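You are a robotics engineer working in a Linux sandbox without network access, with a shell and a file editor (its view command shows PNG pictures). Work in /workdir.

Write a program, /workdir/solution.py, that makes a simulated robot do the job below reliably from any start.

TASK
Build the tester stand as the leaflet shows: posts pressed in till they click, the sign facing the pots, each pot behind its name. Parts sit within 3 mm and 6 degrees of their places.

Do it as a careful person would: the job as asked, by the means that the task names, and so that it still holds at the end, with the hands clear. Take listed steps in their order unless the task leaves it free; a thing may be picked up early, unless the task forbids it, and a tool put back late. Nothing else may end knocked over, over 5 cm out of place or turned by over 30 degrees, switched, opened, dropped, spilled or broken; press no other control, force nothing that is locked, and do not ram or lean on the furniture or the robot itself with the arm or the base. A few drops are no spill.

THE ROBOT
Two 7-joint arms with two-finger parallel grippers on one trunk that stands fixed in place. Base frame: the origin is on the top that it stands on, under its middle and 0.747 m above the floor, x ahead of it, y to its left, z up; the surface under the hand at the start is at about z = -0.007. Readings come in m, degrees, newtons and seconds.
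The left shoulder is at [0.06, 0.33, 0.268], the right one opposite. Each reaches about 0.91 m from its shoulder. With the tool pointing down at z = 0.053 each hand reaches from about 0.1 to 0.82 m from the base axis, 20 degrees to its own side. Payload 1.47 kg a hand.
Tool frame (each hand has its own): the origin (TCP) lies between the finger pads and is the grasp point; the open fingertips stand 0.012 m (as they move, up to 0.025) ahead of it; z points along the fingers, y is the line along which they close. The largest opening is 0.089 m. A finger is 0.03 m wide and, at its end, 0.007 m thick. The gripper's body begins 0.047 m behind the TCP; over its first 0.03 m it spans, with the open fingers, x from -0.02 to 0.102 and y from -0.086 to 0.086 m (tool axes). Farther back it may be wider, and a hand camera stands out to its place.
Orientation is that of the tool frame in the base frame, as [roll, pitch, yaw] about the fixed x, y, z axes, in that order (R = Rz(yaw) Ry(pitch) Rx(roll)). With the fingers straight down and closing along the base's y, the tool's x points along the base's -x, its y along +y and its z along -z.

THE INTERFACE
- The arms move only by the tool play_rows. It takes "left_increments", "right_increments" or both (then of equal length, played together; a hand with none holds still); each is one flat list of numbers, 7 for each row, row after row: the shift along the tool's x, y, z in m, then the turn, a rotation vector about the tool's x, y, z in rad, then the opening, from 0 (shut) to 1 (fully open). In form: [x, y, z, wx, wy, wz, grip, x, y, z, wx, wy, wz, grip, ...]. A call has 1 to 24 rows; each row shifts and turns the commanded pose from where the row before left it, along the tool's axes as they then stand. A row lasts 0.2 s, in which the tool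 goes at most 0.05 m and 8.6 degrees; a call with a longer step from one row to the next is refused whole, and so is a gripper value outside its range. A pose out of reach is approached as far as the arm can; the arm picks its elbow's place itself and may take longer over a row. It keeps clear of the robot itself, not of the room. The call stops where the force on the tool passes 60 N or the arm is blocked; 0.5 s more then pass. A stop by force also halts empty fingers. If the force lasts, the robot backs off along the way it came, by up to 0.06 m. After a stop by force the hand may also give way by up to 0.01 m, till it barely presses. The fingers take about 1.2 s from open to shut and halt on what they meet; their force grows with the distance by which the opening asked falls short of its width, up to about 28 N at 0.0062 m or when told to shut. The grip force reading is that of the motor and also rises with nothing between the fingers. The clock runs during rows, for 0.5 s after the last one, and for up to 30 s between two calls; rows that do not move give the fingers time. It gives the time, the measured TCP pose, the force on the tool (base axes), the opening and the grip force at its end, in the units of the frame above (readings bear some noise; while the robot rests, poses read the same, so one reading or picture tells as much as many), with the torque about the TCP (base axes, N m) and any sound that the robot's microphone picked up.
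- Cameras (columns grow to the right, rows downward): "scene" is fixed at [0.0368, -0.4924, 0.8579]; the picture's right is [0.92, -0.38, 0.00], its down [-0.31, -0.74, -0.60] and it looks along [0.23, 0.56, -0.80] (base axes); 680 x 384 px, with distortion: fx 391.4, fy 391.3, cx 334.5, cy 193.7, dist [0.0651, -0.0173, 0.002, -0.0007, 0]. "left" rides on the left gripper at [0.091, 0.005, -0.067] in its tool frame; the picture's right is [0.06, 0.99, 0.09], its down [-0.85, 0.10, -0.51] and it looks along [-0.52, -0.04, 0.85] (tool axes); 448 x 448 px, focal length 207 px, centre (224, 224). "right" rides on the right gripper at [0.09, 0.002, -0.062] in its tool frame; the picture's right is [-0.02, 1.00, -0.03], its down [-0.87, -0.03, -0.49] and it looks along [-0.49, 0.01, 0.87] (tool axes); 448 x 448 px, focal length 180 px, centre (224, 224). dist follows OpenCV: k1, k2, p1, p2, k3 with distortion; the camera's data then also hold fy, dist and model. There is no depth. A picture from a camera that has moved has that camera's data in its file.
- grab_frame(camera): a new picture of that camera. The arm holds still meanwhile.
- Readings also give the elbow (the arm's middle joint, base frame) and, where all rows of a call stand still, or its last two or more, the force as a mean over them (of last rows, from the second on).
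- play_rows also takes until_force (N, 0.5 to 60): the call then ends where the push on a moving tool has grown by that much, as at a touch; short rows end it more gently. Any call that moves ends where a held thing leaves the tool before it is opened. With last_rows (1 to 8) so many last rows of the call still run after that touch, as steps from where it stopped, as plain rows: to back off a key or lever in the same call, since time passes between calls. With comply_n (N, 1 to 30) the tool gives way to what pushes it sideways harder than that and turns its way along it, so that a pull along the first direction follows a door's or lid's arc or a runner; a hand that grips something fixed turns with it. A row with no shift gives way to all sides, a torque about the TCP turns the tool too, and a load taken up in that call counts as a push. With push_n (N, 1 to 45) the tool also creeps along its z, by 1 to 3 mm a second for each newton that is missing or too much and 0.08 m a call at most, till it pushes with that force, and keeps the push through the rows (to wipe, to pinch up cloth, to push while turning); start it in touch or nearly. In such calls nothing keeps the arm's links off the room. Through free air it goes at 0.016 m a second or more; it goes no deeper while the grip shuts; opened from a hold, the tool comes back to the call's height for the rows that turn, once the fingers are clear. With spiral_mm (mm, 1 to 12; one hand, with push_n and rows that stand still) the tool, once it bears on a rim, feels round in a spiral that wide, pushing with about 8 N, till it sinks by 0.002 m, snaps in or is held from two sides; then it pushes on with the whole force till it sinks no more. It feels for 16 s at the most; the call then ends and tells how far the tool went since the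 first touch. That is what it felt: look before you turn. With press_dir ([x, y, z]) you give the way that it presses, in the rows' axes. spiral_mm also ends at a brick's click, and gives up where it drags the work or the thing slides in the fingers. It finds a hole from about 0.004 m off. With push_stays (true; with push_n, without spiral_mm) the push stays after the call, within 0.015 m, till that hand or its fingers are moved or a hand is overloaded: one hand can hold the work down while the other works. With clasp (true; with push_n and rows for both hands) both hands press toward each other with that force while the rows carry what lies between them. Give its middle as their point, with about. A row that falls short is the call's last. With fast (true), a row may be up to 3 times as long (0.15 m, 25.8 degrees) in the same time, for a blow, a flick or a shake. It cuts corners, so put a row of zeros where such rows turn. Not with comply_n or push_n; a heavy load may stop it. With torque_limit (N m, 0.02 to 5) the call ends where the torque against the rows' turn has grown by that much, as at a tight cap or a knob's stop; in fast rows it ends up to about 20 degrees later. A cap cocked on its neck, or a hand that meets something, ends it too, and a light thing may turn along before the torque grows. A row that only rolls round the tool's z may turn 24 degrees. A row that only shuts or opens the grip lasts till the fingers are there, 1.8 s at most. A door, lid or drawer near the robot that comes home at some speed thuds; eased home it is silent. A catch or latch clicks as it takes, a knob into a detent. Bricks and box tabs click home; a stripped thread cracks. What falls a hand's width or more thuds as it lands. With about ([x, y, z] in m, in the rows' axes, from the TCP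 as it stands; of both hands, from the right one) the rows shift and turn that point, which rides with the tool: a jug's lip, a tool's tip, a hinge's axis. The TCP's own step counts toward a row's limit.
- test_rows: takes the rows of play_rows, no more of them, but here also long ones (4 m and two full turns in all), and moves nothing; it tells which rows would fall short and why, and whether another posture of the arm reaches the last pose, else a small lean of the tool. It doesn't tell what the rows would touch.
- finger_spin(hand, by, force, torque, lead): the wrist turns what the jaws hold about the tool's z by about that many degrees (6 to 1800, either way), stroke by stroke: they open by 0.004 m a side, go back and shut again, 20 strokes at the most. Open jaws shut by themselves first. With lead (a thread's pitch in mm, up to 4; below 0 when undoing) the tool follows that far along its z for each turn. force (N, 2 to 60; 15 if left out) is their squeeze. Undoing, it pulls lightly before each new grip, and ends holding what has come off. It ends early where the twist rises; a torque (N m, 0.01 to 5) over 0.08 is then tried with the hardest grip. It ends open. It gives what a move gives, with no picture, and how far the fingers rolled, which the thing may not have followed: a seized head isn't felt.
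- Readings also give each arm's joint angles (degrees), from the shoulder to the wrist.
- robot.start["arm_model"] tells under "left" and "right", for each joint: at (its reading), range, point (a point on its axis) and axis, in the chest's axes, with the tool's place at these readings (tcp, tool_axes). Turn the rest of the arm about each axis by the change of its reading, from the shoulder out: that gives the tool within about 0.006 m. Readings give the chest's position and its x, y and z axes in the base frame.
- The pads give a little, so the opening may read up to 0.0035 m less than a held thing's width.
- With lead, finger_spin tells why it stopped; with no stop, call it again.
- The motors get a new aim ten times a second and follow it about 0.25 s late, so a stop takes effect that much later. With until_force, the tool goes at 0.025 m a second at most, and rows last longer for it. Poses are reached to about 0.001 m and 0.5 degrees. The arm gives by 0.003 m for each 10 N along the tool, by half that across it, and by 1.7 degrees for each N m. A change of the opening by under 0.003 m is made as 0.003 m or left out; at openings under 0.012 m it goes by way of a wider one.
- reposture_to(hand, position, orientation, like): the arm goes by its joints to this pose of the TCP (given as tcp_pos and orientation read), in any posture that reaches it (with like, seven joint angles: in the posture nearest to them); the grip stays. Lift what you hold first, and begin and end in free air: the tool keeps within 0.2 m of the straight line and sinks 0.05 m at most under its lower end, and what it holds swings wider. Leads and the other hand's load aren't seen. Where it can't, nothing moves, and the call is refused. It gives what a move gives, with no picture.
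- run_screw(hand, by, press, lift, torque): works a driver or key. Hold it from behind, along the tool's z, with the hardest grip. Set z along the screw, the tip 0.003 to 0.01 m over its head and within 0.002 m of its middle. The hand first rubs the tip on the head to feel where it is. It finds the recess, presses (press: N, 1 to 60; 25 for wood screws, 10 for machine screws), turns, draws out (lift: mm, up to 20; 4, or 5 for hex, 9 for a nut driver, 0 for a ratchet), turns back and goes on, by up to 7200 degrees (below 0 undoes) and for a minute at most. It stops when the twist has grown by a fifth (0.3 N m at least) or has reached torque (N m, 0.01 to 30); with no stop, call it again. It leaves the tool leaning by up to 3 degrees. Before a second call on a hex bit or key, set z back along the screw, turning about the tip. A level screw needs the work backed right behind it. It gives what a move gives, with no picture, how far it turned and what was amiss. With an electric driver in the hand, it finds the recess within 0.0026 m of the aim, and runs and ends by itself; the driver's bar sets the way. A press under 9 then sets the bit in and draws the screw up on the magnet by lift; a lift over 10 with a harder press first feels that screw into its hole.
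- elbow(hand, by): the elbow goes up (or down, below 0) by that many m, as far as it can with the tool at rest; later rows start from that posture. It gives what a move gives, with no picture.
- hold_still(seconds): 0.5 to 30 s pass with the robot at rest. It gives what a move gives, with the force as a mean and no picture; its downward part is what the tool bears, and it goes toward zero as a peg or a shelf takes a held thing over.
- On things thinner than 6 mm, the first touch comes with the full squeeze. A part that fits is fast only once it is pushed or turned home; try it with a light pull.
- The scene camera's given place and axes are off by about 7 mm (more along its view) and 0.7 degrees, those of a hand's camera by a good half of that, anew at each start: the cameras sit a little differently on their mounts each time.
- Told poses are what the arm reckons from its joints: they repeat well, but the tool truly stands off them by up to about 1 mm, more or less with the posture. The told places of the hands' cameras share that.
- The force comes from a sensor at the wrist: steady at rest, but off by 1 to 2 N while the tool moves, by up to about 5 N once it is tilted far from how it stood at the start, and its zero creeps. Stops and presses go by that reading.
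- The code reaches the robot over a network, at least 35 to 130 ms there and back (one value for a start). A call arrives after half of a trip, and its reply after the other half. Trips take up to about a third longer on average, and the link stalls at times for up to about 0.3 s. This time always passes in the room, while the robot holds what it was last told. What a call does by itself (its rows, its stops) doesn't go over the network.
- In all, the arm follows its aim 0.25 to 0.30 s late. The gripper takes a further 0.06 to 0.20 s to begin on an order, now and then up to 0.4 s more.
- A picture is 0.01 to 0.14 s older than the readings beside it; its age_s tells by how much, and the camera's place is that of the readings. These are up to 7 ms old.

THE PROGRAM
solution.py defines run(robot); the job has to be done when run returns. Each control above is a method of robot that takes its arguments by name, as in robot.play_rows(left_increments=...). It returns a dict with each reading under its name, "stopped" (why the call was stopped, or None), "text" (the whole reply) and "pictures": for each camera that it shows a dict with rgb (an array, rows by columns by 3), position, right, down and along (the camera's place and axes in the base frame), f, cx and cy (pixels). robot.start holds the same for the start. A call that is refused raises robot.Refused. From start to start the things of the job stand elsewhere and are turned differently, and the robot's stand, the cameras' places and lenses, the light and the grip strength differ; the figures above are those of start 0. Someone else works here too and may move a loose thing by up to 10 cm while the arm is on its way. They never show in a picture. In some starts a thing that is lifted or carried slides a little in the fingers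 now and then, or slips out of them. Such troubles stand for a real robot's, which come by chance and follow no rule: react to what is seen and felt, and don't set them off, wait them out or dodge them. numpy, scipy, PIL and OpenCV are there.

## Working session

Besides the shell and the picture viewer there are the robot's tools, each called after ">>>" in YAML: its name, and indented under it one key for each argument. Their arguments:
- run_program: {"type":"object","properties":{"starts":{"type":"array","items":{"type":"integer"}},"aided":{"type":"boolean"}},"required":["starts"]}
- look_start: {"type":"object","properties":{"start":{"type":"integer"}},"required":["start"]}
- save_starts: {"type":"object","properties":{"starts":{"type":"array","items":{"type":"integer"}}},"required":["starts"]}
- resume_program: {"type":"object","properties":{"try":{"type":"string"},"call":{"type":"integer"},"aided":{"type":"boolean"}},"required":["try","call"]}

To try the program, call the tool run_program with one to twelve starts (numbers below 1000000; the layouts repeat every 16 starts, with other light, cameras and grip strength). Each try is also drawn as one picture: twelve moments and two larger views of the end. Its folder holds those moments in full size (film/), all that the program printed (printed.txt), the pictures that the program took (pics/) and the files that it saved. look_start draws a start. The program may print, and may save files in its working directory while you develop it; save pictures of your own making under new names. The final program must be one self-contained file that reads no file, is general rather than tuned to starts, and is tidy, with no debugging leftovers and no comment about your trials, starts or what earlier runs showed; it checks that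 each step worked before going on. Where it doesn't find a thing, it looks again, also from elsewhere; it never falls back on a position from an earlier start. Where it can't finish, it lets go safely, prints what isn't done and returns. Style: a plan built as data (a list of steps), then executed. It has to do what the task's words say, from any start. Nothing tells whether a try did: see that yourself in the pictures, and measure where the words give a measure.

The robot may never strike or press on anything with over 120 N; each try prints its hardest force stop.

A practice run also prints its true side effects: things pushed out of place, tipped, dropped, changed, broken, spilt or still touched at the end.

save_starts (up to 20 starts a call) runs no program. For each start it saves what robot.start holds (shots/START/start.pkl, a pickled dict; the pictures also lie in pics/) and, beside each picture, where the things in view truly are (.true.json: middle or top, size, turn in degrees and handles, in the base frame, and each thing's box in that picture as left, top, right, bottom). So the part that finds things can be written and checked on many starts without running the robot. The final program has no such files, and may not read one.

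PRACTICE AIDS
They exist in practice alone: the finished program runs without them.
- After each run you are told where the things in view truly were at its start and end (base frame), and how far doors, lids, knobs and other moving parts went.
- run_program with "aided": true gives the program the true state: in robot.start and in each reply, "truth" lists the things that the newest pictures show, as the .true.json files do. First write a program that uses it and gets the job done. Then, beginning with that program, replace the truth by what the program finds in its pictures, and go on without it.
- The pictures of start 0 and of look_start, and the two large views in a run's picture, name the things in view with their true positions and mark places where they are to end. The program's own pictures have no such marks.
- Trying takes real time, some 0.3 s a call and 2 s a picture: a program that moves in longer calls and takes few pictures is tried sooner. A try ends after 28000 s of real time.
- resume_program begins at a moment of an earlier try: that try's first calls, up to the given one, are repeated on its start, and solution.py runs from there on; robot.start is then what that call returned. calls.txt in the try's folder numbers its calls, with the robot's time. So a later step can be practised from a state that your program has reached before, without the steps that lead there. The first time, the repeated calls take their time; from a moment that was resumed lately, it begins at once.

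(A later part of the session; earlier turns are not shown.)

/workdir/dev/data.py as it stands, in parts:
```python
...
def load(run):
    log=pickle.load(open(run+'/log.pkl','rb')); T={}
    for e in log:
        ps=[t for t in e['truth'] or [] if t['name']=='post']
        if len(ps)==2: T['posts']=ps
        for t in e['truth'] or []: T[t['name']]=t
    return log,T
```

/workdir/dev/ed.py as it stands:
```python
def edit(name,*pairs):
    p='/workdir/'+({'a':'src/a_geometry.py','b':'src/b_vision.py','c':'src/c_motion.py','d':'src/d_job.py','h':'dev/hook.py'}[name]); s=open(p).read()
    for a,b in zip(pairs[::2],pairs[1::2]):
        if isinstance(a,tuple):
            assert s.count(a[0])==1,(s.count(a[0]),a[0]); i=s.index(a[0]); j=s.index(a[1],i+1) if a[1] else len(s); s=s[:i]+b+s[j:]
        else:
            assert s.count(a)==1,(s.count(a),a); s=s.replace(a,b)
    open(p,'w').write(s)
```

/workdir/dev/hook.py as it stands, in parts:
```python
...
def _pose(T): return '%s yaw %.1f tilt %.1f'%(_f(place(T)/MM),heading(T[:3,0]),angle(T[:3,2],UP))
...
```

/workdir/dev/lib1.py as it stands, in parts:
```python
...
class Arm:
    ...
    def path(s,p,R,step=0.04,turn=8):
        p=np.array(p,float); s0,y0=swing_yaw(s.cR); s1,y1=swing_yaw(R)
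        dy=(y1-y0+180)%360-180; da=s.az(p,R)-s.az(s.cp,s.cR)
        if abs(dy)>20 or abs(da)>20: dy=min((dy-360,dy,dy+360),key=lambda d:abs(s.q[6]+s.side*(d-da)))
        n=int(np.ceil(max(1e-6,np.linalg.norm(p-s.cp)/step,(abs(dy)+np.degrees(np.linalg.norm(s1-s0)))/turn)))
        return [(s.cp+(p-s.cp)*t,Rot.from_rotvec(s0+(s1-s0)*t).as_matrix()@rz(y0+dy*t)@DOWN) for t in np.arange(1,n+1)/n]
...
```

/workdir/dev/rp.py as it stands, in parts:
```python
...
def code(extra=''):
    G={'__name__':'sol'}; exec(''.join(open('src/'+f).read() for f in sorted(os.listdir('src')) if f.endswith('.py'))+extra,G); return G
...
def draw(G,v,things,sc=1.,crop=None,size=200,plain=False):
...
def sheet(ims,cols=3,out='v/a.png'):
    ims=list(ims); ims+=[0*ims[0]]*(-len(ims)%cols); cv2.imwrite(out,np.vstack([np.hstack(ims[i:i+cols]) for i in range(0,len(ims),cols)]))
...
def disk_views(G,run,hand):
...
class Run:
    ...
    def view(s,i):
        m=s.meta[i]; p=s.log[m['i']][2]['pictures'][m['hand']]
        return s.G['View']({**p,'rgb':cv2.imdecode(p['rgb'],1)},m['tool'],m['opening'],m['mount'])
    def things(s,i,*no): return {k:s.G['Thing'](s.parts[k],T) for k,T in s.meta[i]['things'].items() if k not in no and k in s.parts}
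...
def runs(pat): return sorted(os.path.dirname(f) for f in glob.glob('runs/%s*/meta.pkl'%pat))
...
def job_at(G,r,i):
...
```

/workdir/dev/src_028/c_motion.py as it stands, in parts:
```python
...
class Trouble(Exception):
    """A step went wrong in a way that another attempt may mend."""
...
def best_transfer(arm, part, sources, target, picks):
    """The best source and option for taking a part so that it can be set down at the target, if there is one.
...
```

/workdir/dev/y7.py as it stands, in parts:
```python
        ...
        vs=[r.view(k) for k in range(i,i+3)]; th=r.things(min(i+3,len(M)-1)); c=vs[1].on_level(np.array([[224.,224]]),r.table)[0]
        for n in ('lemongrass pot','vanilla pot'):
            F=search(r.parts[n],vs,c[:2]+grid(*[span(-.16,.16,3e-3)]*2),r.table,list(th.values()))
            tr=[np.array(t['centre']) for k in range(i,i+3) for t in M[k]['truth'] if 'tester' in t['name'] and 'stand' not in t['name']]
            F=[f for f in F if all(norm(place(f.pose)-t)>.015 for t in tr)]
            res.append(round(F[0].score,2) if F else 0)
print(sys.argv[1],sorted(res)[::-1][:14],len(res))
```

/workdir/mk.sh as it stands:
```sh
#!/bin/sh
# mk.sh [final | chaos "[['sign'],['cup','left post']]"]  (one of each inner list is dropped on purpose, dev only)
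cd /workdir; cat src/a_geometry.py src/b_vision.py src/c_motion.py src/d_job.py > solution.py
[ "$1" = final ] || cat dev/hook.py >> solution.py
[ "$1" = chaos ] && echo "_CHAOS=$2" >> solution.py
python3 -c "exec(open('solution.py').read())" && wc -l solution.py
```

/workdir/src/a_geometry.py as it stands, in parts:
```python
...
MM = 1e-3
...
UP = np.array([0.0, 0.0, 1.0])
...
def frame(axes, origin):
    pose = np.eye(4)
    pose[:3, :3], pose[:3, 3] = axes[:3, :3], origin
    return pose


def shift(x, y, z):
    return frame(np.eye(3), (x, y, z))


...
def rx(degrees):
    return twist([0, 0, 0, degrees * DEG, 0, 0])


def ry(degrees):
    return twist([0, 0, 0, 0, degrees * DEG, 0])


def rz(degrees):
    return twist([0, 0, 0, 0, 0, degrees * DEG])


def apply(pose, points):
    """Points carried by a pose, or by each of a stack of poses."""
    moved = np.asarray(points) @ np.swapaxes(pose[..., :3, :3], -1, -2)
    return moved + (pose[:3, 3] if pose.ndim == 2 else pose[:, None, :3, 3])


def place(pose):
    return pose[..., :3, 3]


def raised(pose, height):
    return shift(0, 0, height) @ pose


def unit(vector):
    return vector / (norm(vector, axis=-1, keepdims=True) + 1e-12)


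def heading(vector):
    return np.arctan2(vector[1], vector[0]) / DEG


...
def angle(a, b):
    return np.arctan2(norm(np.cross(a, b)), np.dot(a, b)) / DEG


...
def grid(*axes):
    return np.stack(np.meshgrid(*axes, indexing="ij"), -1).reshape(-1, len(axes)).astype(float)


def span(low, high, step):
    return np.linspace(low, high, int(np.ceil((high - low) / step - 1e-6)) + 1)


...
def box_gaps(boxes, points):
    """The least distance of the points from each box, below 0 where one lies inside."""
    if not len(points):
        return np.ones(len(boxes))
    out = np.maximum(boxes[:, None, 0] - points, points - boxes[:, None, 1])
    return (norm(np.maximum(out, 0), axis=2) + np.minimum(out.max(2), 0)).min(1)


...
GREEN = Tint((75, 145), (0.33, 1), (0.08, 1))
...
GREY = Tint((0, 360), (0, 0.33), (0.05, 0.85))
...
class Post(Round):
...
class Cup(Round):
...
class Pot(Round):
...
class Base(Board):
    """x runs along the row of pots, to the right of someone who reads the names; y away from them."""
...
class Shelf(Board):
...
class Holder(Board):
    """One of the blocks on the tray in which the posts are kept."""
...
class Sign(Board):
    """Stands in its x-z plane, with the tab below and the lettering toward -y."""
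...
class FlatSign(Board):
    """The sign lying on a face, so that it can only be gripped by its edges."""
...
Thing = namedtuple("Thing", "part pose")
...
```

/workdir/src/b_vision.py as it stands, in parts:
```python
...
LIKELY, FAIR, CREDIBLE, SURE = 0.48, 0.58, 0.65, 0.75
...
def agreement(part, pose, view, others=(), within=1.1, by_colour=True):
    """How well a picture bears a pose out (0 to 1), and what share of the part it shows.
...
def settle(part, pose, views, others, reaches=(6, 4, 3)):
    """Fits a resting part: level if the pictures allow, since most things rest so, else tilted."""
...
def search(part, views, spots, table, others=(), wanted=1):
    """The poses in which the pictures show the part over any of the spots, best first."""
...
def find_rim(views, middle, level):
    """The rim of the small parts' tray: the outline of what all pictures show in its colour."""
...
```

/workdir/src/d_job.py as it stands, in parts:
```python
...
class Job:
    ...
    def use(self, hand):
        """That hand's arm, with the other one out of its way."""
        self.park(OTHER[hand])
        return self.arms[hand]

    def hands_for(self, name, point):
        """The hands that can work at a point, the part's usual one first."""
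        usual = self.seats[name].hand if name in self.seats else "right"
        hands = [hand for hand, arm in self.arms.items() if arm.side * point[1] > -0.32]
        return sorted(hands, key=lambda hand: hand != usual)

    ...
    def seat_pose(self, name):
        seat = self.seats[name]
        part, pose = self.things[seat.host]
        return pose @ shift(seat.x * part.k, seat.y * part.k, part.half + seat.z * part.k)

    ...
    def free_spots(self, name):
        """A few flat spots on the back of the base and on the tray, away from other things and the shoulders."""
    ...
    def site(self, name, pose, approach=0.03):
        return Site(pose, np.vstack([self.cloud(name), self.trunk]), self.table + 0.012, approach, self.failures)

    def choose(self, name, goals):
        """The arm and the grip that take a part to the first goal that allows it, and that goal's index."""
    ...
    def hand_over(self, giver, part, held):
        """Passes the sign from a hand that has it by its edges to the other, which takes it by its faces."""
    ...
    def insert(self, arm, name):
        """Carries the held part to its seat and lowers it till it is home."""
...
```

```bash
cd /workdir && cat dev/hook.py
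```

```text
# ======== dev hook
import pickle as _pk, time as _tm, traceback as _tb
np.set_printoptions(precision=1, suppress=True, linewidth=220)
_LOG=[]; _VIEWS=[]; _S={'t':0,'truth':{},'job':None,'n':0}
def _f(p): return '[%s]'%' '.join('%.1f'%v for v in np.ravel(p))
def _pose(T): return '%s yaw %.1f tilt %.1f'%(_f(place(T)/MM),heading(T[:3,0]),angle(T[:3,2],UP))
def _tool(T): 
    t,y=tilt_and_yaw(T); return '%s yaw %.0f tilt %.0f'%(_f(place(T)/MM),y,norm(t)/DEG)
def _say(*a): print('%d|%.0f'%(_S['n'],_S['t']),*a)
class _Tap:
    def __init__(s,r): s.r=r; s.start=r.start; s.Refused=r.Refused
    def __getattr__(s,k):
        def call(**kw):
            try: rep=getattr(s.r,k)(**kw)
            except s.r.Refused as e:
                _LOG.append((k,kw,str(e))); _say('REFUSED',k,str(e)[:200]); raise
            _S['n']+=1; _S['t']=rep.get('t',_S['t'])
            keep=dict(rep)
            if rep.get('pictures'): keep['pictures']={c:{**p,'rgb':cv2.imencode('.png',np.asarray(p['rgb']))[1]} for c,p in rep['pictures'].items()}
            _LOG.append((k,kw,keep))
            if k=='test_rows' and 'every row is in reach' not in rep['text']: _say('  test:',rep['text'][:170].replace('\n',' '))
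            if rep.get('heard'): _say('  heard',rep['heard'])
            if rep.get('stopped') and 'as was asked' not in rep['stopped']: _say('  stopped',rep['stopped'][:150])
            if k=='grab_frame': _S['truth']=rep.get('truth')
            return rep
        return call
def _wrap(cls,name,after=None,before=None):
    old=getattr(cls,name)
    def new(*a,**k):
        if before: before(*a,**k)
        r=old(*a,**k)
        if after: after(r,*a,**k)
        return r
    new.__name__=name; setattr(cls,name,new)
_TN={'left post':'post','right post':'post','shelf':'top shelf','sign':'sign','cup':'spatula cup','base':'tester stand base','lemongrass pot':'lemongrass tester','turmeric pot':'turmeric tester','vanilla pot':'vanilla tester'}
def _err(name,T):
    c=[t for t in _S['truth'] or [] if t['name']==_TN[name]]
    if not c: return ''
    t=min(c,key=lambda t:norm(place(T)-t['centre'])); return 'ERR %s tyaw %s ttilt %s'%(_f((place(T)-t['centre'])/MM),t.get('yaw'),t.get('tilt'))
def _insp(r,j,name,*a):
    T=j.things[name].pose; off=''
    if name in j.seats and j.seats[name].host in j.things:
        o=inv(j.seat_pose(name))@T
        if norm(place(o))<.03: off='OFF %s'%_pose(o)
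    _say('inspect',name,'v%d'%(len(_VIEWS)-1),off or _pose(T),'q%.2f'%judge(j.parts[name],T,_S['views'],j.others(name)).score,_err(name,T))
def _slim():
    if _S.get('replay') and len(_VIEWS)>16:
        for k in ('hsv','edge_distance'): _VIEWS[-17][0].__dict__.pop(k,None)
_wrap(Job,'inspect',_insp)
_wrap(Job,'look_around',lambda r,*a:_S.update(views=r))
_wrap(Arm,'view',lambda r,a:_VIEWS.append((r,dict(_S['job'].things),_S['truth']) if _S.get('replay') else None) or _slim())
_META=[]
def _meta(r,a):
    j=_S['job']; _META.append(dict(i=len(_LOG)-1,n=_S['n'],hand=a.name,tool=a.pose,opening=a.opening,mount=a.mount,things={k:t.pose for k,t in j.things.items() if k in j.parts and k not in j.lost},load=a.load and a.load.pose,name=_S.get('name'),table=j.table,scale=j.parts and j.parts['base'].k/MM))
_wrap(Arm,'view',_meta)
_wrap(Job,'mount',None,lambda j,n:_S.update(name=n))
_wrap(Job,'__init__',lambda r,j,*a:_S.update(job=j))
_wrap(Job,'measure',lambda r,j,h:_say('calibrated',h,_pose(j.things['base'].pose),'s %.4f'%(j.parts['base'].k/MM),_err('base',j.things['base'].pose)))
_wrap(Job,'survey',lambda r,j,h:_say('survey',h,'missing',[n for n in j.parts if n in j.lost and j.seats.get(n,['right'])[0]==h]))
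_wrap(Job,'confirm',lambda r,j,n,*a:n not in j.lost or _say('  LOST',n,'v%d'%(len(_VIEWS)-1)))
_wrap(Job,'choose',lambda r,j,n,*a:_say(' choose',r[0].name,_tool(r[1].tool),'cost %.1f open %.0f'%(r[1].cost,r[1].opening/MM),'' if not r[2] else 'STOPOVER '+_pose(a[0][r[2]])))
_wrap(Job,'pick',lambda r,j,arm,n,*a:_S.update(v0=len(_VIEWS)-1) or _say(' picked v%d open %.1f/%.1f'%(len(_VIEWS)-1,arm.opening/MM,j.parts[n].width/MM)))
_wrap(Arm,'lower',lambda r,a,d,*k:_say('  lower %.1f went %.1f'%(d/MM,(_S['z']-a.pose[2,3])/MM),'F',_f(a.force)),lambda a,*k:_S.update(z=a.pose[2,3]))
_wrap(Arm,'push',lambda r,a,f,*k:_say('  push went',_f((place(a.pose)-_S['p'])/MM),'F',_f(a.force-f)),lambda a,*k:_S.update(p=place(a.pose)))
_HOLD=[]
def _ch(r,j,arm,name,*a):
    _HOLD.append((name,_S['v'],len(_VIEWS),_S['held'],_S['look'],arm.load.pose,arm.pose,_S['v0']))
    _say('  hold v%d+%d'%(_S['v'],len(_VIEWS)-_S['v']-1),_tool(arm.pose),'slid',_f(step_between(_S['held'],arm.load.pose)[:3]/MM),'%.1f'%distance(_S['held'],arm.load.pose)[1],_err(name,arm.pose@arm.load.pose),'mytilt %.1f'%angle((arm.pose@arm.load.pose)[:3,2],UP))
_wrap(Job,'check_hold',_ch,lambda j,arm,*a:_S.update(held=arm.load.pose,look=j.held_look,v=len(_VIEWS)))
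_wrap(Job,'check_host',lambda r,j,arm,n:(not r or distance(_S['host'],j.seat_pose(n))[0]>1) and _say('  host',r,_f((place(j.seat_pose(n))-place(_S['host']))/MM)),lambda j,arm,n:_S.update(host=j.seat_pose(n)))
_wrap(Job,'stand_down',None,lambda *a:print(_tb.format_exc()[-600:]))
_wrap(Arm,'withdraw',lambda r,a,c:_say('  WITHDREW',a.name,_tool(a.pose)))
def _final(robot):
    T=sum([l[2].get('truth') or [] for l in _LOG if l[0]=='grab_frame'][-3:],[]); j=_S['job']
    if not any(t['name']==_TN['base'] for t in T) or not j.parts: return
    b=[t for t in T if t['name']==_TN['base']][0]; B=frame(j.things['base'].pose,b['centre']); k=j.parts['base'].k; bad=[]; worst=0
    for n,s in j.seats.items():
        p=np.array([s.x,s.y,9+s.z])+((0,46,62) if s.host=='shelf' else 0); c=[t for t in T if t['name']==_TN[n]]
        if not c: bad.append(n+' unseen'); continue
        t=min(c,key=lambda t:norm(apply(B,p*k)-t['centre'])); e=(apply(inv(B),t['centre'])-p*k)/MM; worst=max(worst,norm(e))
        if norm(e)>2.5 or min(t['tilt'],180-t['tilt'] if 'post' in n else 99)>3 or (n in('sign','shelf') and abs(wrap(t['yaw']-b['yaw']))>3): bad.append('%s %s yaw %s tilt %s'%(n,_f(e),t['yaw'],t['tilt']))
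    _say('FINAL worst %.1f'%worst,bad,len(j.clicked))
_CHAOS=[]
def _drop(r,a,*k):
    n=_S.get('name')
    if a.load and n in _S['drop']:
        _S['drop'][n]-=1
        if _S['drop'][n]<0 or k==():
            del _S['drop'][n]; _say('CHAOS drop',n,_tool(a.pose)); a.open_to(a.opening+.008); a.rise(.06*(k==())+.001); a.open_to(0); raise Trouble('dropped')
_wrap(Arm,'swing_to',_drop)
_wrap(Job,'check_hold',None,lambda j,a,*k:_drop(0,a))
PLAN=[Step(getattr(Job,s.action.__name__),*s[1:]) for s in PLAN]
_run=run
def run(robot):
    _S['replay']=getattr(robot,'__dict__',{}).get('replay')
    g=np.random.default_rng(int(np.asarray(robot.start['pictures']['scene']['rgb']).sum())); _S['drop']={str(g.choice(c)):int(g.integers(0,3)) for c in _CHAOS}
    try: _run(_Tap(robot)); _final(_Tap(robot))
    except Exception: print(_tb.format_exc())
    finally:
        import resource; _say('end, cpu %.0f views %d rss %d'%(_tm.process_time(),len(_VIEWS),resource.getrusage(0).ru_maxrss//1000))
        if not getattr(robot,'__dict__',{}).get('replay'): _pk.dump((robot.start,_LOG),open('log.pkl','wb')); _pk.dump(_META,open('meta.pkl','wb')); print('.'+' '*2600+'.')
```

```bash
cd /workdir && export OPENBLAS_NUM_THREADS=1 && cp -r src dev/src_030 && python3 - <<'E'
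import sys; sys.path.insert(0,'dev')
from ed import edit
edit('a','''class Obstacle:
''','''class Roller(Board):
    """A round part lying along y, as it is gripped by its two ends."""
    grain = 5 * MM
    along_mm = (0,)
    tips_mm = (-6, 0)
    leans = (0, 12, 24, 36, 48)

    def __init__(self, part):
        reach = np.array([part.radius, part.half, part.radius]) / part.k
        self.part, self.boxes_mm = part, ((-reach, reach),)
        super().__init__(part.k / MM)
        self.cloud = apply(rx(-90), part.cloud)

    def edges(self, eye):
        return apply(rx(-90), self.part.edges(apply(rx(90), eye)).reshape(-1, 3)).reshape(-1, 6)


class Obstacle:
''')
edit('d',
"ATTEMPTS = 6","ATTEMPTS = 8",
"spots = spots[spots[:, 0] > 0.06]","spots = spots[spots[:, 0] > 0.03]",
('    def stopovers(self, name):','    def site(self'),
'''    def handlings(self, name):
        """The ways to handle a part: the shape as which it is gripped, the poses of that shape, and where it may go.

        A round part that can't be taken to its seat at once is left on a free spot, to be gripped anew.
        """
        part, pose = self.things[name]
        if isinstance(part, Sign) and abs(pose[2, 1]) > 0.7:
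            flat = pose @ rx(-90 * np.sign(pose[2, 1]))
            return [(FlatSign(part.k / MM), [flat], [flat])]
        if not isinstance(part, Round):
            return [(part, [pose], [self.seat_pose(name)])]

        def stopovers(rests):
            return [spot @ rest for rest, spot in itertools.product(rests, self.free_spots(name))]

        ends = [pose, pose @ rx(180)] if part.reversible else [pose]
        poses = [frame(rz(heading(end[:3, 2])) @ ry(angle(end[:3, 2], UP)), place(end)) for end in ends]
        lying = [raised(rz(a), part.radius) for a in range(0, 180 if part.reversible else 360, 45)]
        rests = [rest @ ry(90) for rest in lying]
        if not part.reversible:
            rests = [shift(0, 0, part.half), *rests] + [raised(rx(180), part.half)] * int(pose[2, 2] < -0.6)
        ways = [(part, poses, [self.seat_pose(name), *stopovers(rests)])]
        if abs(pose[2, 2]) < 0.3:
            ways.append((Roller(part), [poses[0] @ ry(-90) @ rz(-90)], stopovers(lying)))
        return ways

''',
('    def choose(self, name, goals):','    def check_still_there'),
'''    def choose(self, name):
        """The arm and the grip that take a part to the first goal that allows it, the goals, and that one's index."""
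        hands = self.hands_for(name, place(self.things[name].pose))
        for shape, poses, goals in self.handlings(name):
            sources, picks = [self.site(name, pose, 0.06) for pose in poses], {}
            for (index, goal), hand in itertools.product(enumerate(goals), hands):
                best = best_transfer(self.arms[hand], shape, sources, self.site(name, goal), picks)
                if best:
                    self.things[name] = Thing(shape, best[0])
                    if shape is not self.parts[name]:
                        self.lost.add(name)
                    return self.use(hand), best[1], goals, index
        raise Trouble(f"no way was found to grip the {name}")

''',
('        goals, flip = [self.seat_pose(name)','        try:\n            with self.trying'),
'''        arm, option, goals, index = self.choose(name)
        shape, start = self.things[name]
        clicks, refuges = arm.clicks, [start, *goals[1:]]
''',
'''            if lies_flat:
                arm = self.hand_over(arm, part, arm.load.pose @ inv(flip))
            if index == 0:
''','''            if isinstance(shape, FlatSign):
                arm = self.hand_over(arm, part, arm.load.pose @ inv(start) @ pose)
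            if index == 0 and arm.load.part is part:
''')
edit('h',"'' if not r[2] else 'STOPOVER '+_pose(a[0][r[2]])))","'' if not r[3] and j.things[n].part is j.parts[n] else 'STOPOVER '+type(j.things[n].part).__name__+_pose(r[2][r[3]])))")
E
cat > dev/y12.py <<'E'
import sys,time; sys.path.insert(0,'dev')
from rp import *
G=code(); globals().update({k:v for k,v in G.items() if k not in('run','__name__')})
def prep(run,i=None):
    r=Run(G,run); i=len(r.meta)-1 if i is None else i; j=job_at(G,r,i)
    j.things['right rim']=find_rim([r.view(k) for k in (17,18,19)],place(j.things['base'].pose)+(.03,-.28,0),j.table+.0115); return r,j
def test(j,n,T):
    j.things[n]=Thing(j.parts[n],T); t=time.time()
    try:
        a,o,g,k=j.choose(n); return '%s %s tilt %.0f cost %.1f open %.0f goal %d %.0fs'%(type(j.things[n].part).__name__,a.name,angle(o.tool[:3,2],-UP),o.cost,o.opening*1e3,k,time.time()-t)
    except Trouble: return 'NONE %.0fs'%(time.time()-t)
if __name__=='__main__':
    r,j=prep('028_110'); print('110',test(j,'cup',j.things['cup'].pose))
    r,j=prep('026_104'); print('104',test(j,'cup',j.things['cup'].pose))
    r,j=prep('029_123')
    for a in range(0,180,20): print(a,test(j,'turmeric pot',shift(.037,.06,.019)@rz(a)@ry(90)))
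E
python3 dev/y12.py
```

```text
110 Roller left tilt 26 cost 3.0 open 58 goal 0 6s
104 Cup right tilt 19 cost 2.4 open 55 goal 4 15s
0 Pot right tilt 27 cost 2.9 open 53 goal 4 17s
20 Pot left tilt 25 cost 2.0 open 59 goal 1 6s
40 Pot right tilt 55 cost 4.5 open 59 goal 0 3s
60 Pot left tilt 56 cost 6.5 open 59 goal 0 4s
80 Pot right tilt 25 cost 1.2 open 59 goal 3 3s
100 Pot left tilt 27 cost 4.1 open 59 goal 1 2s
120 Pot right tilt 55 cost 6.0 open 59 goal 0 4s
140 Pot right tilt 56 cost 6.8 open 49 goal 0 3s
160 Pot right tilt 41 cost 6.1 open 49 goal 7 6s
```

```bash
cd /workdir && export OPENBLAS_NUM_THREADS=1 && python3 - <<'E'
import glob,os,cv2,json,numpy as np
fs=sorted(glob.glob('runs/030_start139/pics/*.png'),key=lambda f:int(os.path.basename(f).split('_')[0]))[-24:]
ims=[]
for f in fs:
    p=json.load(open(f[:-3]+'json')); im=cv2.resize(cv2.imread(f),(256,256),interpolation=cv2.INTER_AREA); cv2.putText(im,os.path.basename(f)[:-4],(3,14),0,.45,(0,255,255),1); ims.append(im)
cv2.imwrite('v/a.png',np.vstack([np.hstack(ims[i:i+6]) for i in range(0,24,6)]))
E
sed -n 385,450p runs/030_start139/calls.txt | awk '{printf "%s:%s:%s ",$1,$2,substr($4,1,4)}'
```

```text
385:544.6:play 386:544.7:grab 387:547.4:repo 388:547.5:grab 389:550.1:repo 390:550.2:grab 391:554.2:repo 392:556.0:play 393:556.1:test 394:557.9:play 395:559.2:play 396:560.2:play 397:560.3:grab 398:563.3:play 399:563.4:grab 400:565.0:play 401:565.1:grab 402:569.2:play 403:570.6:repo 404:572.0:repo 405:573.5:repo 406:575.6:hold 407:577.4:play 408:579.8:play 409:581.1:repo 410:582.3:play 411:583.9:play 412:584.0:grab 413:586.7:repo 414:586.8:grab 415:589.5:repo 416:589.8:grab 417:599.4:repo 418:599.5:grab 419:602.1:repo 420:602.2:grab 421:604.9:repo 422:605.0:grab 423:614.3:repo 424:614.4:grab 425:615.7:play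 426:618.4:repo 427:618.5:grab 428:621.3:repo 429:621.4:grab 430:652.6:repo 431:654.3:repo 432:656.8:repo 433:658.1:repo 434:660.2:repo 435:662.5:repo 436:663.6:repo 437:666.2:repo 438:667.7:repo 439:669.1:repo 440:669.2:grab 441:671.3:play 442:674.0:repo 443:674.1:grab 444:676.9:repo 445:677.0:grab 446:701.7:repo 447:703.4:repo 448:705.9:repo 449:707.2:repo 450:708.6:repo 
```

View /workdir/v/a.png

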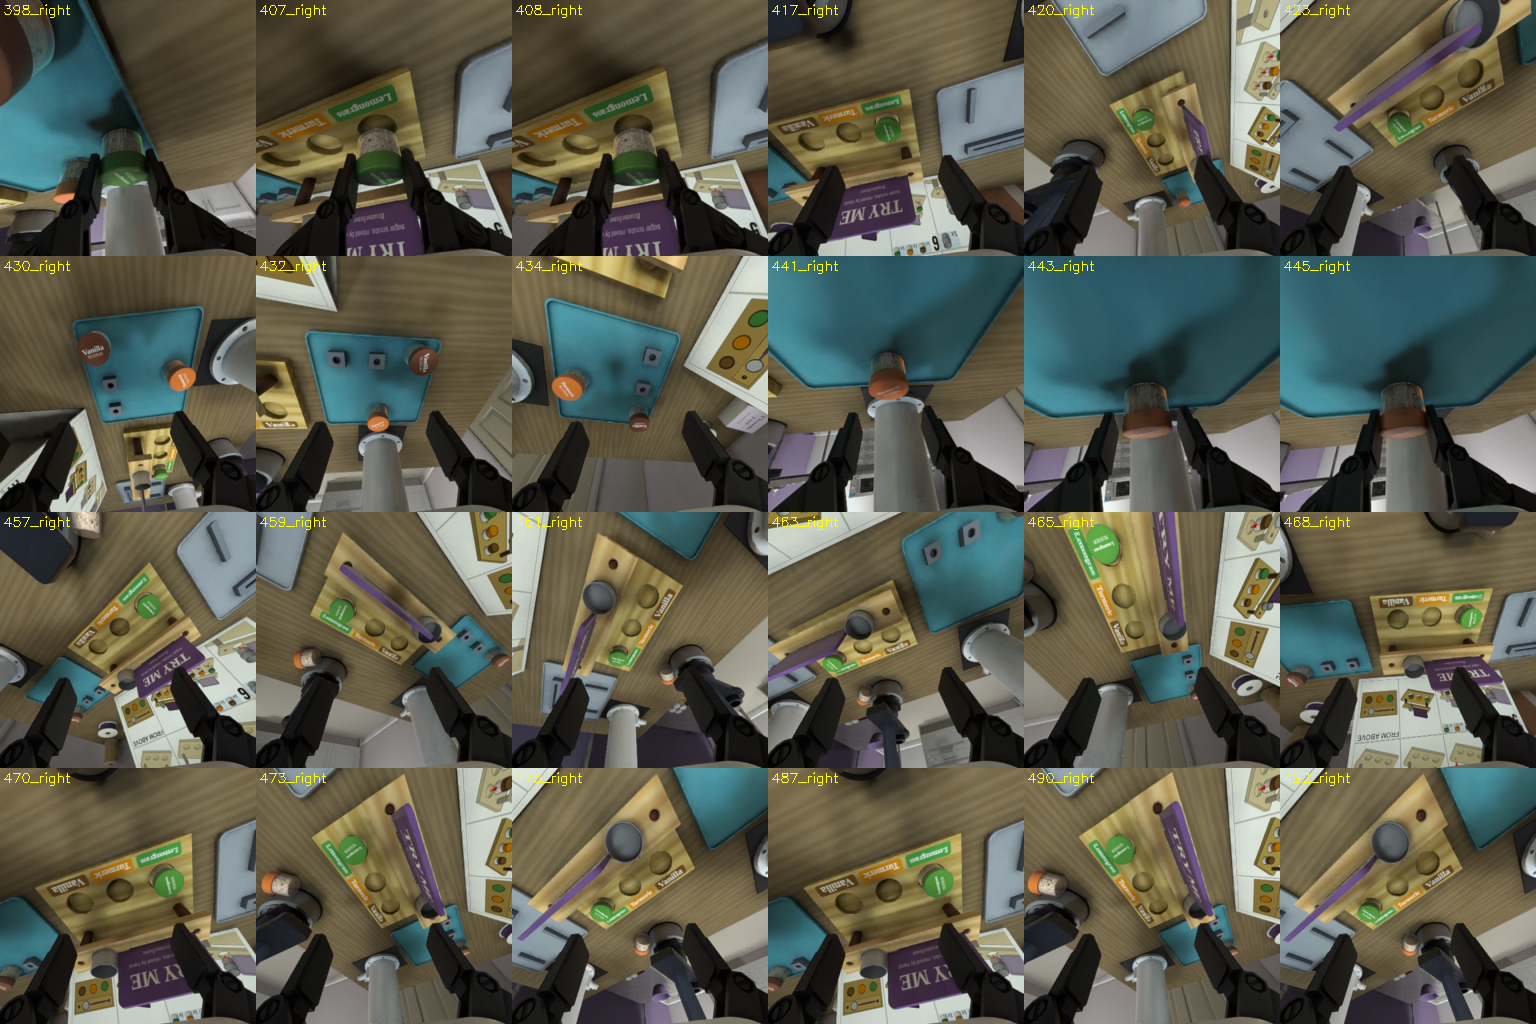

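```bash
cd /workdir && export OPENBLAS_NUM_THREADS=1 && cat > dev/y13.py <<'E'
import sys,time; sys.path.insert(0,'dev')
from rp import *
G=code(); globals().update({k:v for k,v in G.items() if k not in('run','__name__')})
vs,c=disk_views(G,'030_139','right'); print(c.scale,place(c.pose),len(vs))
r=Run(G,'029_123'); th=r.things(len(r.meta)-1,'turmeric pot','vanilla pot'); part=r.parts['turmeric pot']; ims=[]
for n in list(th):
    if 'holder' not in n: th[n]=Thing(th[n].part,settle(th[n].part,th[n].pose,vs[-6:-3],[t for k,t in th.items() if k!=n],(4,3)).pose)
for a in (-12,-9,-6):
  V=vs[a:a+3]
  for x0 in (.06,.03,0):
    spots=np.array([.18,0])+grid(*[span(-.18,.18,3e-3)]*2); spots=spots[spots[:,0]>x0]
    F=search(part,V,spots,r.table,list(th.values())); print(a,x0,[(place(f.pose)*1e3,f.pose[:3,2].round(2).tolist(),round(f.score,2)) for f in F])
    if a==-6 and x0==.06 and F:
        print([np.round([agreement(part,F[0].pose,v,th.values(),by_colour=k) for k in (1,0)],2).tolist()+[round(unit(apply(inv(F[0].pose),v.eye))[2],2)] for v in V])
        ims=[draw(G,v,[Thing(part,F[0].pose),*th.values()],3,place(F[0].pose),200) for v in V]
sheet(ims,3)
E
python3 dev/y13.py
```

```text
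1.0077424593931894 [ 0.2 -0.   0. ] 75
-12 0.06 []
-12 0.03 [(array([38.5, 60.6, 18.9]), [-0.7, 0.72, -0.0], 0.63)]
-12 0 [(array([38.5, 60.6, 18.9]), [-0.7, 0.72, -0.0], 0.63)]
-9 0.06 [(array([197.1, -28. ,  -0.3]), [0.17, 0.15, 0.97], 0.66)]
-9 0.03 [(array([197.1, -28. ,  -0.3]), [0.17, 0.15, 0.97], 0.66)]
-9 0 [(array([197.1, -28. ,  -0.3]), [0.17, 0.15, 0.97], 0.66)]
-6 0.06 []
-6 0.03 [(array([38.4, 60.4, 19.1]), [-0.71, 0.7, 0.0], 0.62)]
-6 0 [(array([38.4, 60.4, 19.1]), [-0.71, 0.7, 0.0], 0.61)]Traceback (most recent call last):
  File "/workdir/dev/y13.py", line 16, in <module>
    sheet(ims,3)
    ~~~~~^^^^^^^
  File "/workdir/dev/rp.py", line 39, in sheet
    ims=list(ims); ims+=[0*ims[0]]*(-len(ims)%cols); cv2.imwrite(out,np.vstack([np.hstack(ims[i:i+cols]) for i in range(0,len(ims),cols)]))
                           ~~~^^^
IndexError: list index out of range
```

View /workdir/v/a.png

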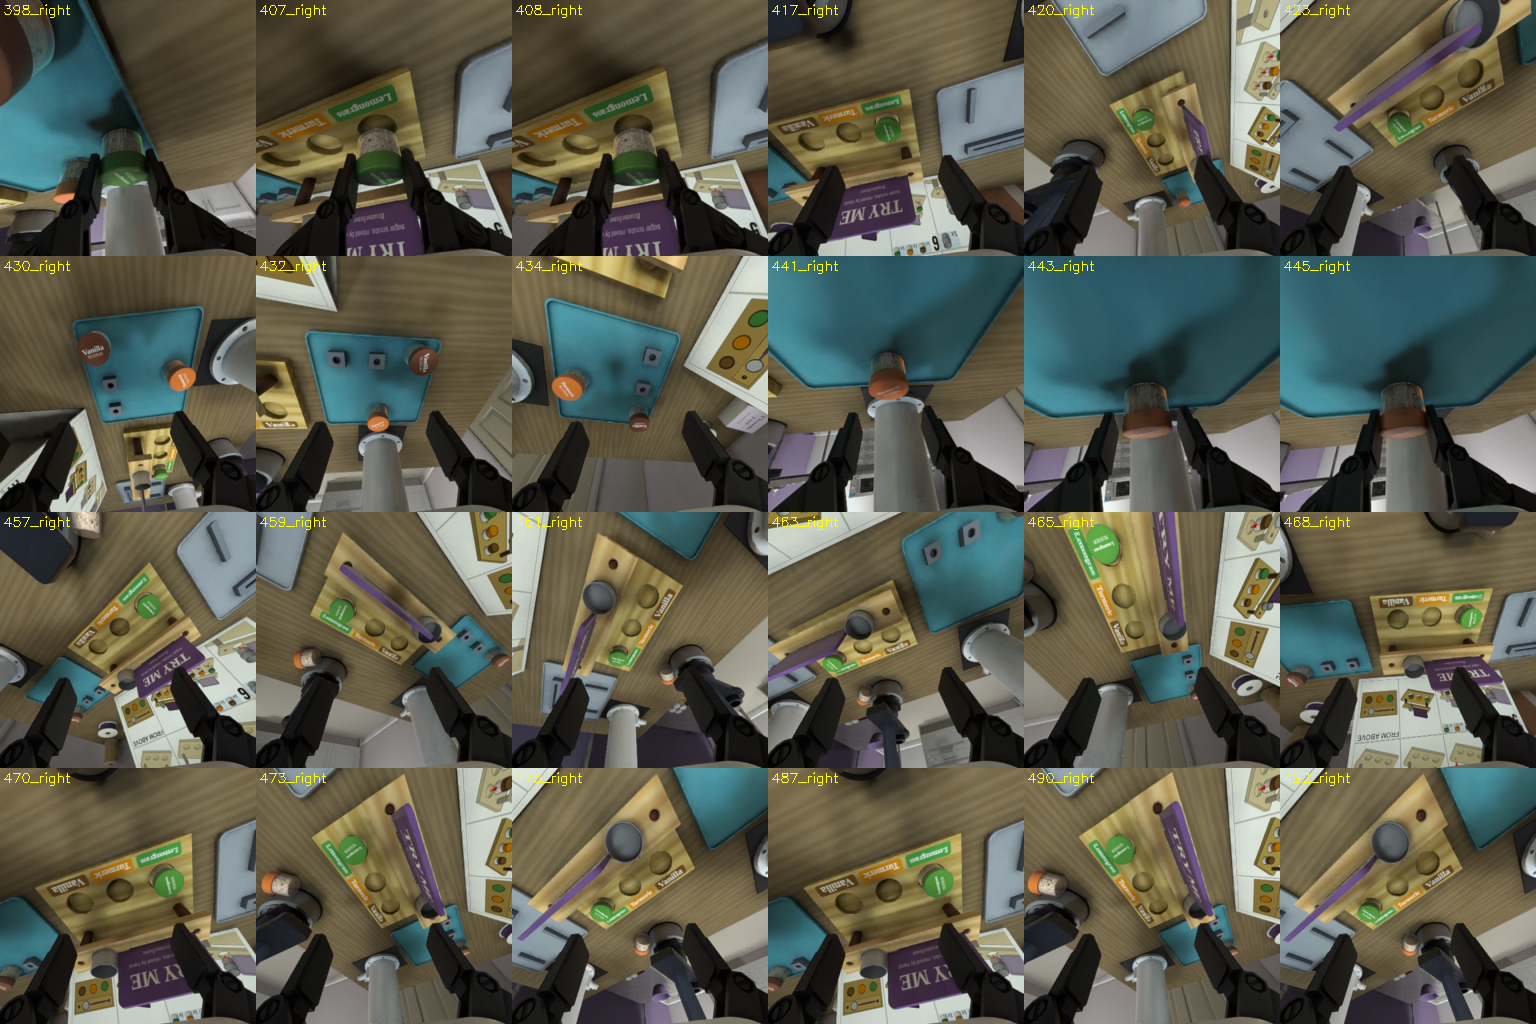

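```bash
cd /workdir && export OPENBLAS_NUM_THREADS=1 && python3 - <<'E'
import sys; sys.path.insert(0,'dev')
from ed import edit
edit('b','''def settle(part, pose, views, others, reaches=(6, 4, 3)):
''','''def is_sunk(part, pose, table):
    """Whether a part at this pose would reach into the table, as one made of a hole's outline does."""
    return apply(pose, part.cloud)[:, 2].min() < table - 6 * MM


def settle(part, pose, views, others, reaches=(6, 4, 3)):
''',
"if f.score > LIKELY and f.pose[2, 3] > table),","if f.score > LIKELY and not is_sunk(part, f.pose, table)),")
edit('d',"spots = spots[spots[:, 0] > 0.03]","spots = spots[spots[:, 0] > 0]",
"            if found.score < LIKELY:\n                looks","            if found.score < LIKELY or is_sunk(part, found.pose, self.table):\n                looks")
E
cat > dev/y14.py <<'E'
import sys,time; sys.path.insert(0,'dev')
from rp import *
G=code(); globals().update({k:v for k,v in G.items() if k not in('run','__name__')})
low={}
for d in runs('02'):
    M=pickle.load(open(d+'/meta.pkl','rb')); k=M[-1]['scale']
    P={'base':Base(k),'shelf':Shelf(k),'sign':Sign(k),'pot':Pot(k,GREEN),'cup':Cup(k,GREY),'post':Post(k,GREY),'holder':Holder(k)}
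    seen=set()
    for i,m in enumerate(M):
        for n,T in m['things'].items():
            if T.tobytes() in seen: continue
            seen.add(T.tobytes()); n=n.split()[-1]
            low.setdefault(n,[]).append((round((apply(T,P[n].cloud)[:,2].min()-m['table'])*1e3,1).item(),d[5:8]+'_'+d.split('start')[1],i))
for n,l in low.items(): print(n,len(l),sorted(l)[:5])
E
python3 dev/y14.py
sed -e "s/for n in ('lemongrass pot','vanilla pot')/for n in sys.argv[2:]/; s/if 'tester' in t\['name'\] and 'stand' not in t\['name'\]/if t['name'].endswith(('tester','cup','post'))/; s/res.append(round(F\[0\].score,2) if F else 0)/res.append((round(F[0].score,2),run[-3:],i,n[:3],(place(F[0].pose)*1e3).round().tolist()) if F else (0,))/; s/\[:14\]/[:9]/; s/-.16,.16/-.2,.2/; s/c\[:2\]+grid(\*\[span(-.2,.2,3e-3)\]\*2)/(lambda s:s[s[:,0]>0])(c[:2]+grid(*[span(-.2,.2,3e-3)]*2))/" dev/y7.py > dev/y15.py
(python3 dev/y15.py new 'vanilla pot' 'left post' & python3 dev/y15.py new cup; wait)
```

```text
base 518 [(-4.0, '023_99', 34), (-4.0, '023_99', 41), (-4.0, '023_99', 61), (-4.0, '023_99', 63), (-2.1, '029_128', 115)]
shelf 647 [(-0.7, '023_97', 17), (-0.7, '029_129', 17), (-0.6, '020_66', 17), (-0.4, '020_49', 17), (-0.4, '020_65', 45)]
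sign 554 [(-1.9, '023_99', 77), (4.2, '023_89', 65), (4.4, '021_71', 56), (4.5, '023_89', 62), (4.5, '027_103', 17)]
pot 1064 [(-3.8, '028_102', 142), (-1.2, '027_108', 142), (-1.1, '027_100', 114), (-0.8, '026_106', 97), (-0.2, '027_109', 89)]
cup 541 [(-1.5, '027_103', 77), (-0.8, '027_102', 77), (-0.7, '028_110', 86), (-0.1, '029_128', 20), (0.2, '028_102', 74)]
post 1236 [(-1.1, '022_87', 40), (-0.7, '022_87', 43), (-0.1, '028_115', 36), (0.2, '028_115', 32), (1.4, '023_99', 20)]
holder 157 [(-13.3, '027_104', 81), (-5.9, '027_104', 84), (-5.0, '027_104', 90), (-4.1, '020_70', 23), (-2.2, '027_104', 37)]
new [(0.55, '110', 48, 'cup', [462.0, 70.0, 23.0]), (0.51, '112', 50, 'cup', [416.0, 190.0, 13.0]), (0.5, '106', 95, 'cup', [32.0, 11.0, 14.0]), (0,), (0,), (0,), (0,), (0,), (0,)] 36
new [(0.71, '108', 184, 'lef', [214.0, -74.0, 1.0]), (0.7, '111', 133, 'lef', [172.0, -107.0, 3.0]), (0.67, '109', 123, 'lef', [192.0, -75.0, 5.0]), (0.66, '112', 82, 'lef', [196.0, -59.0, 6.0]), (0.56, '103', 94, 'lef', [207.0, 26.0, 5.0]), (0.55, '106', 95, 'lef', [319.0, 131.0, 7.0]), (0.54, '112', 50, 'van', [221.0, 11.0, 9.0]), (0.52, '110', 17, 'lef', [242.0, -494.0, 12.0]), (0.52, '100', 117, 'lef', [264.0, -2.0, 4.0])] 72
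```

```bash
cd /workdir && export OPENBLAS_NUM_THREADS=1 && python3 - <<'E'
import sys; sys.path.insert(0,'dev')
from ed import edit
edit('b',('def is_sunk(','def settle('),'''def is_sunk(part, pose, table, others):
    """Whether a part would be sunk in the table or the base, as when a hole or a print is taken for it."""
    inside = [box_gaps(other.boxes, apply(inv(at), [place(pose)]))[0] < 0
              for other, at in others if isinstance(other, Base)]
    return any(inside) or apply(pose, part.cloud)[:, 2].min() < table - 6 * MM


''',"is_sunk(part, f.pose, table))","is_sunk(part, f.pose, table, others))")
edit('d',"is_sunk(part, found.pose, self.table)","is_sunk(part, found.pose, self.table, others)")
E
python3 dev/y15.py new 'left post'; ./mk.sh chaos "[['left post','right post','cup'],['lemongrass pot','turmeric pot','vanilla pot']]"
```

```text
new [(0.54, '112', 82, 'lef', [190.0, -31.0, 11.0]), (0.52, '110', 17, 'lef', [242.0, -494.0, 12.0]), (0.52, '100', 117, 'lef', [264.0, -2.0, 4.0]), (0.51, '112', 50, 'lef', [304.0, 88.0, 20.0]), (0.49, '111', 157, 'lef', [165.0, -283.0, 4.0]), (0.49, '110', 48, 'lef', [424.0, -311.0, 3.0]), (0.49, '109', 106, 'lef', [199.0, -59.0, 15.0]), (0.48, '111', 17, 'lef', [289.0, -175.0, 3.0]), (0.48, '100', 143, 'lef', [146.0, -140.0, 3.0])] 36
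2144 solution.py
```

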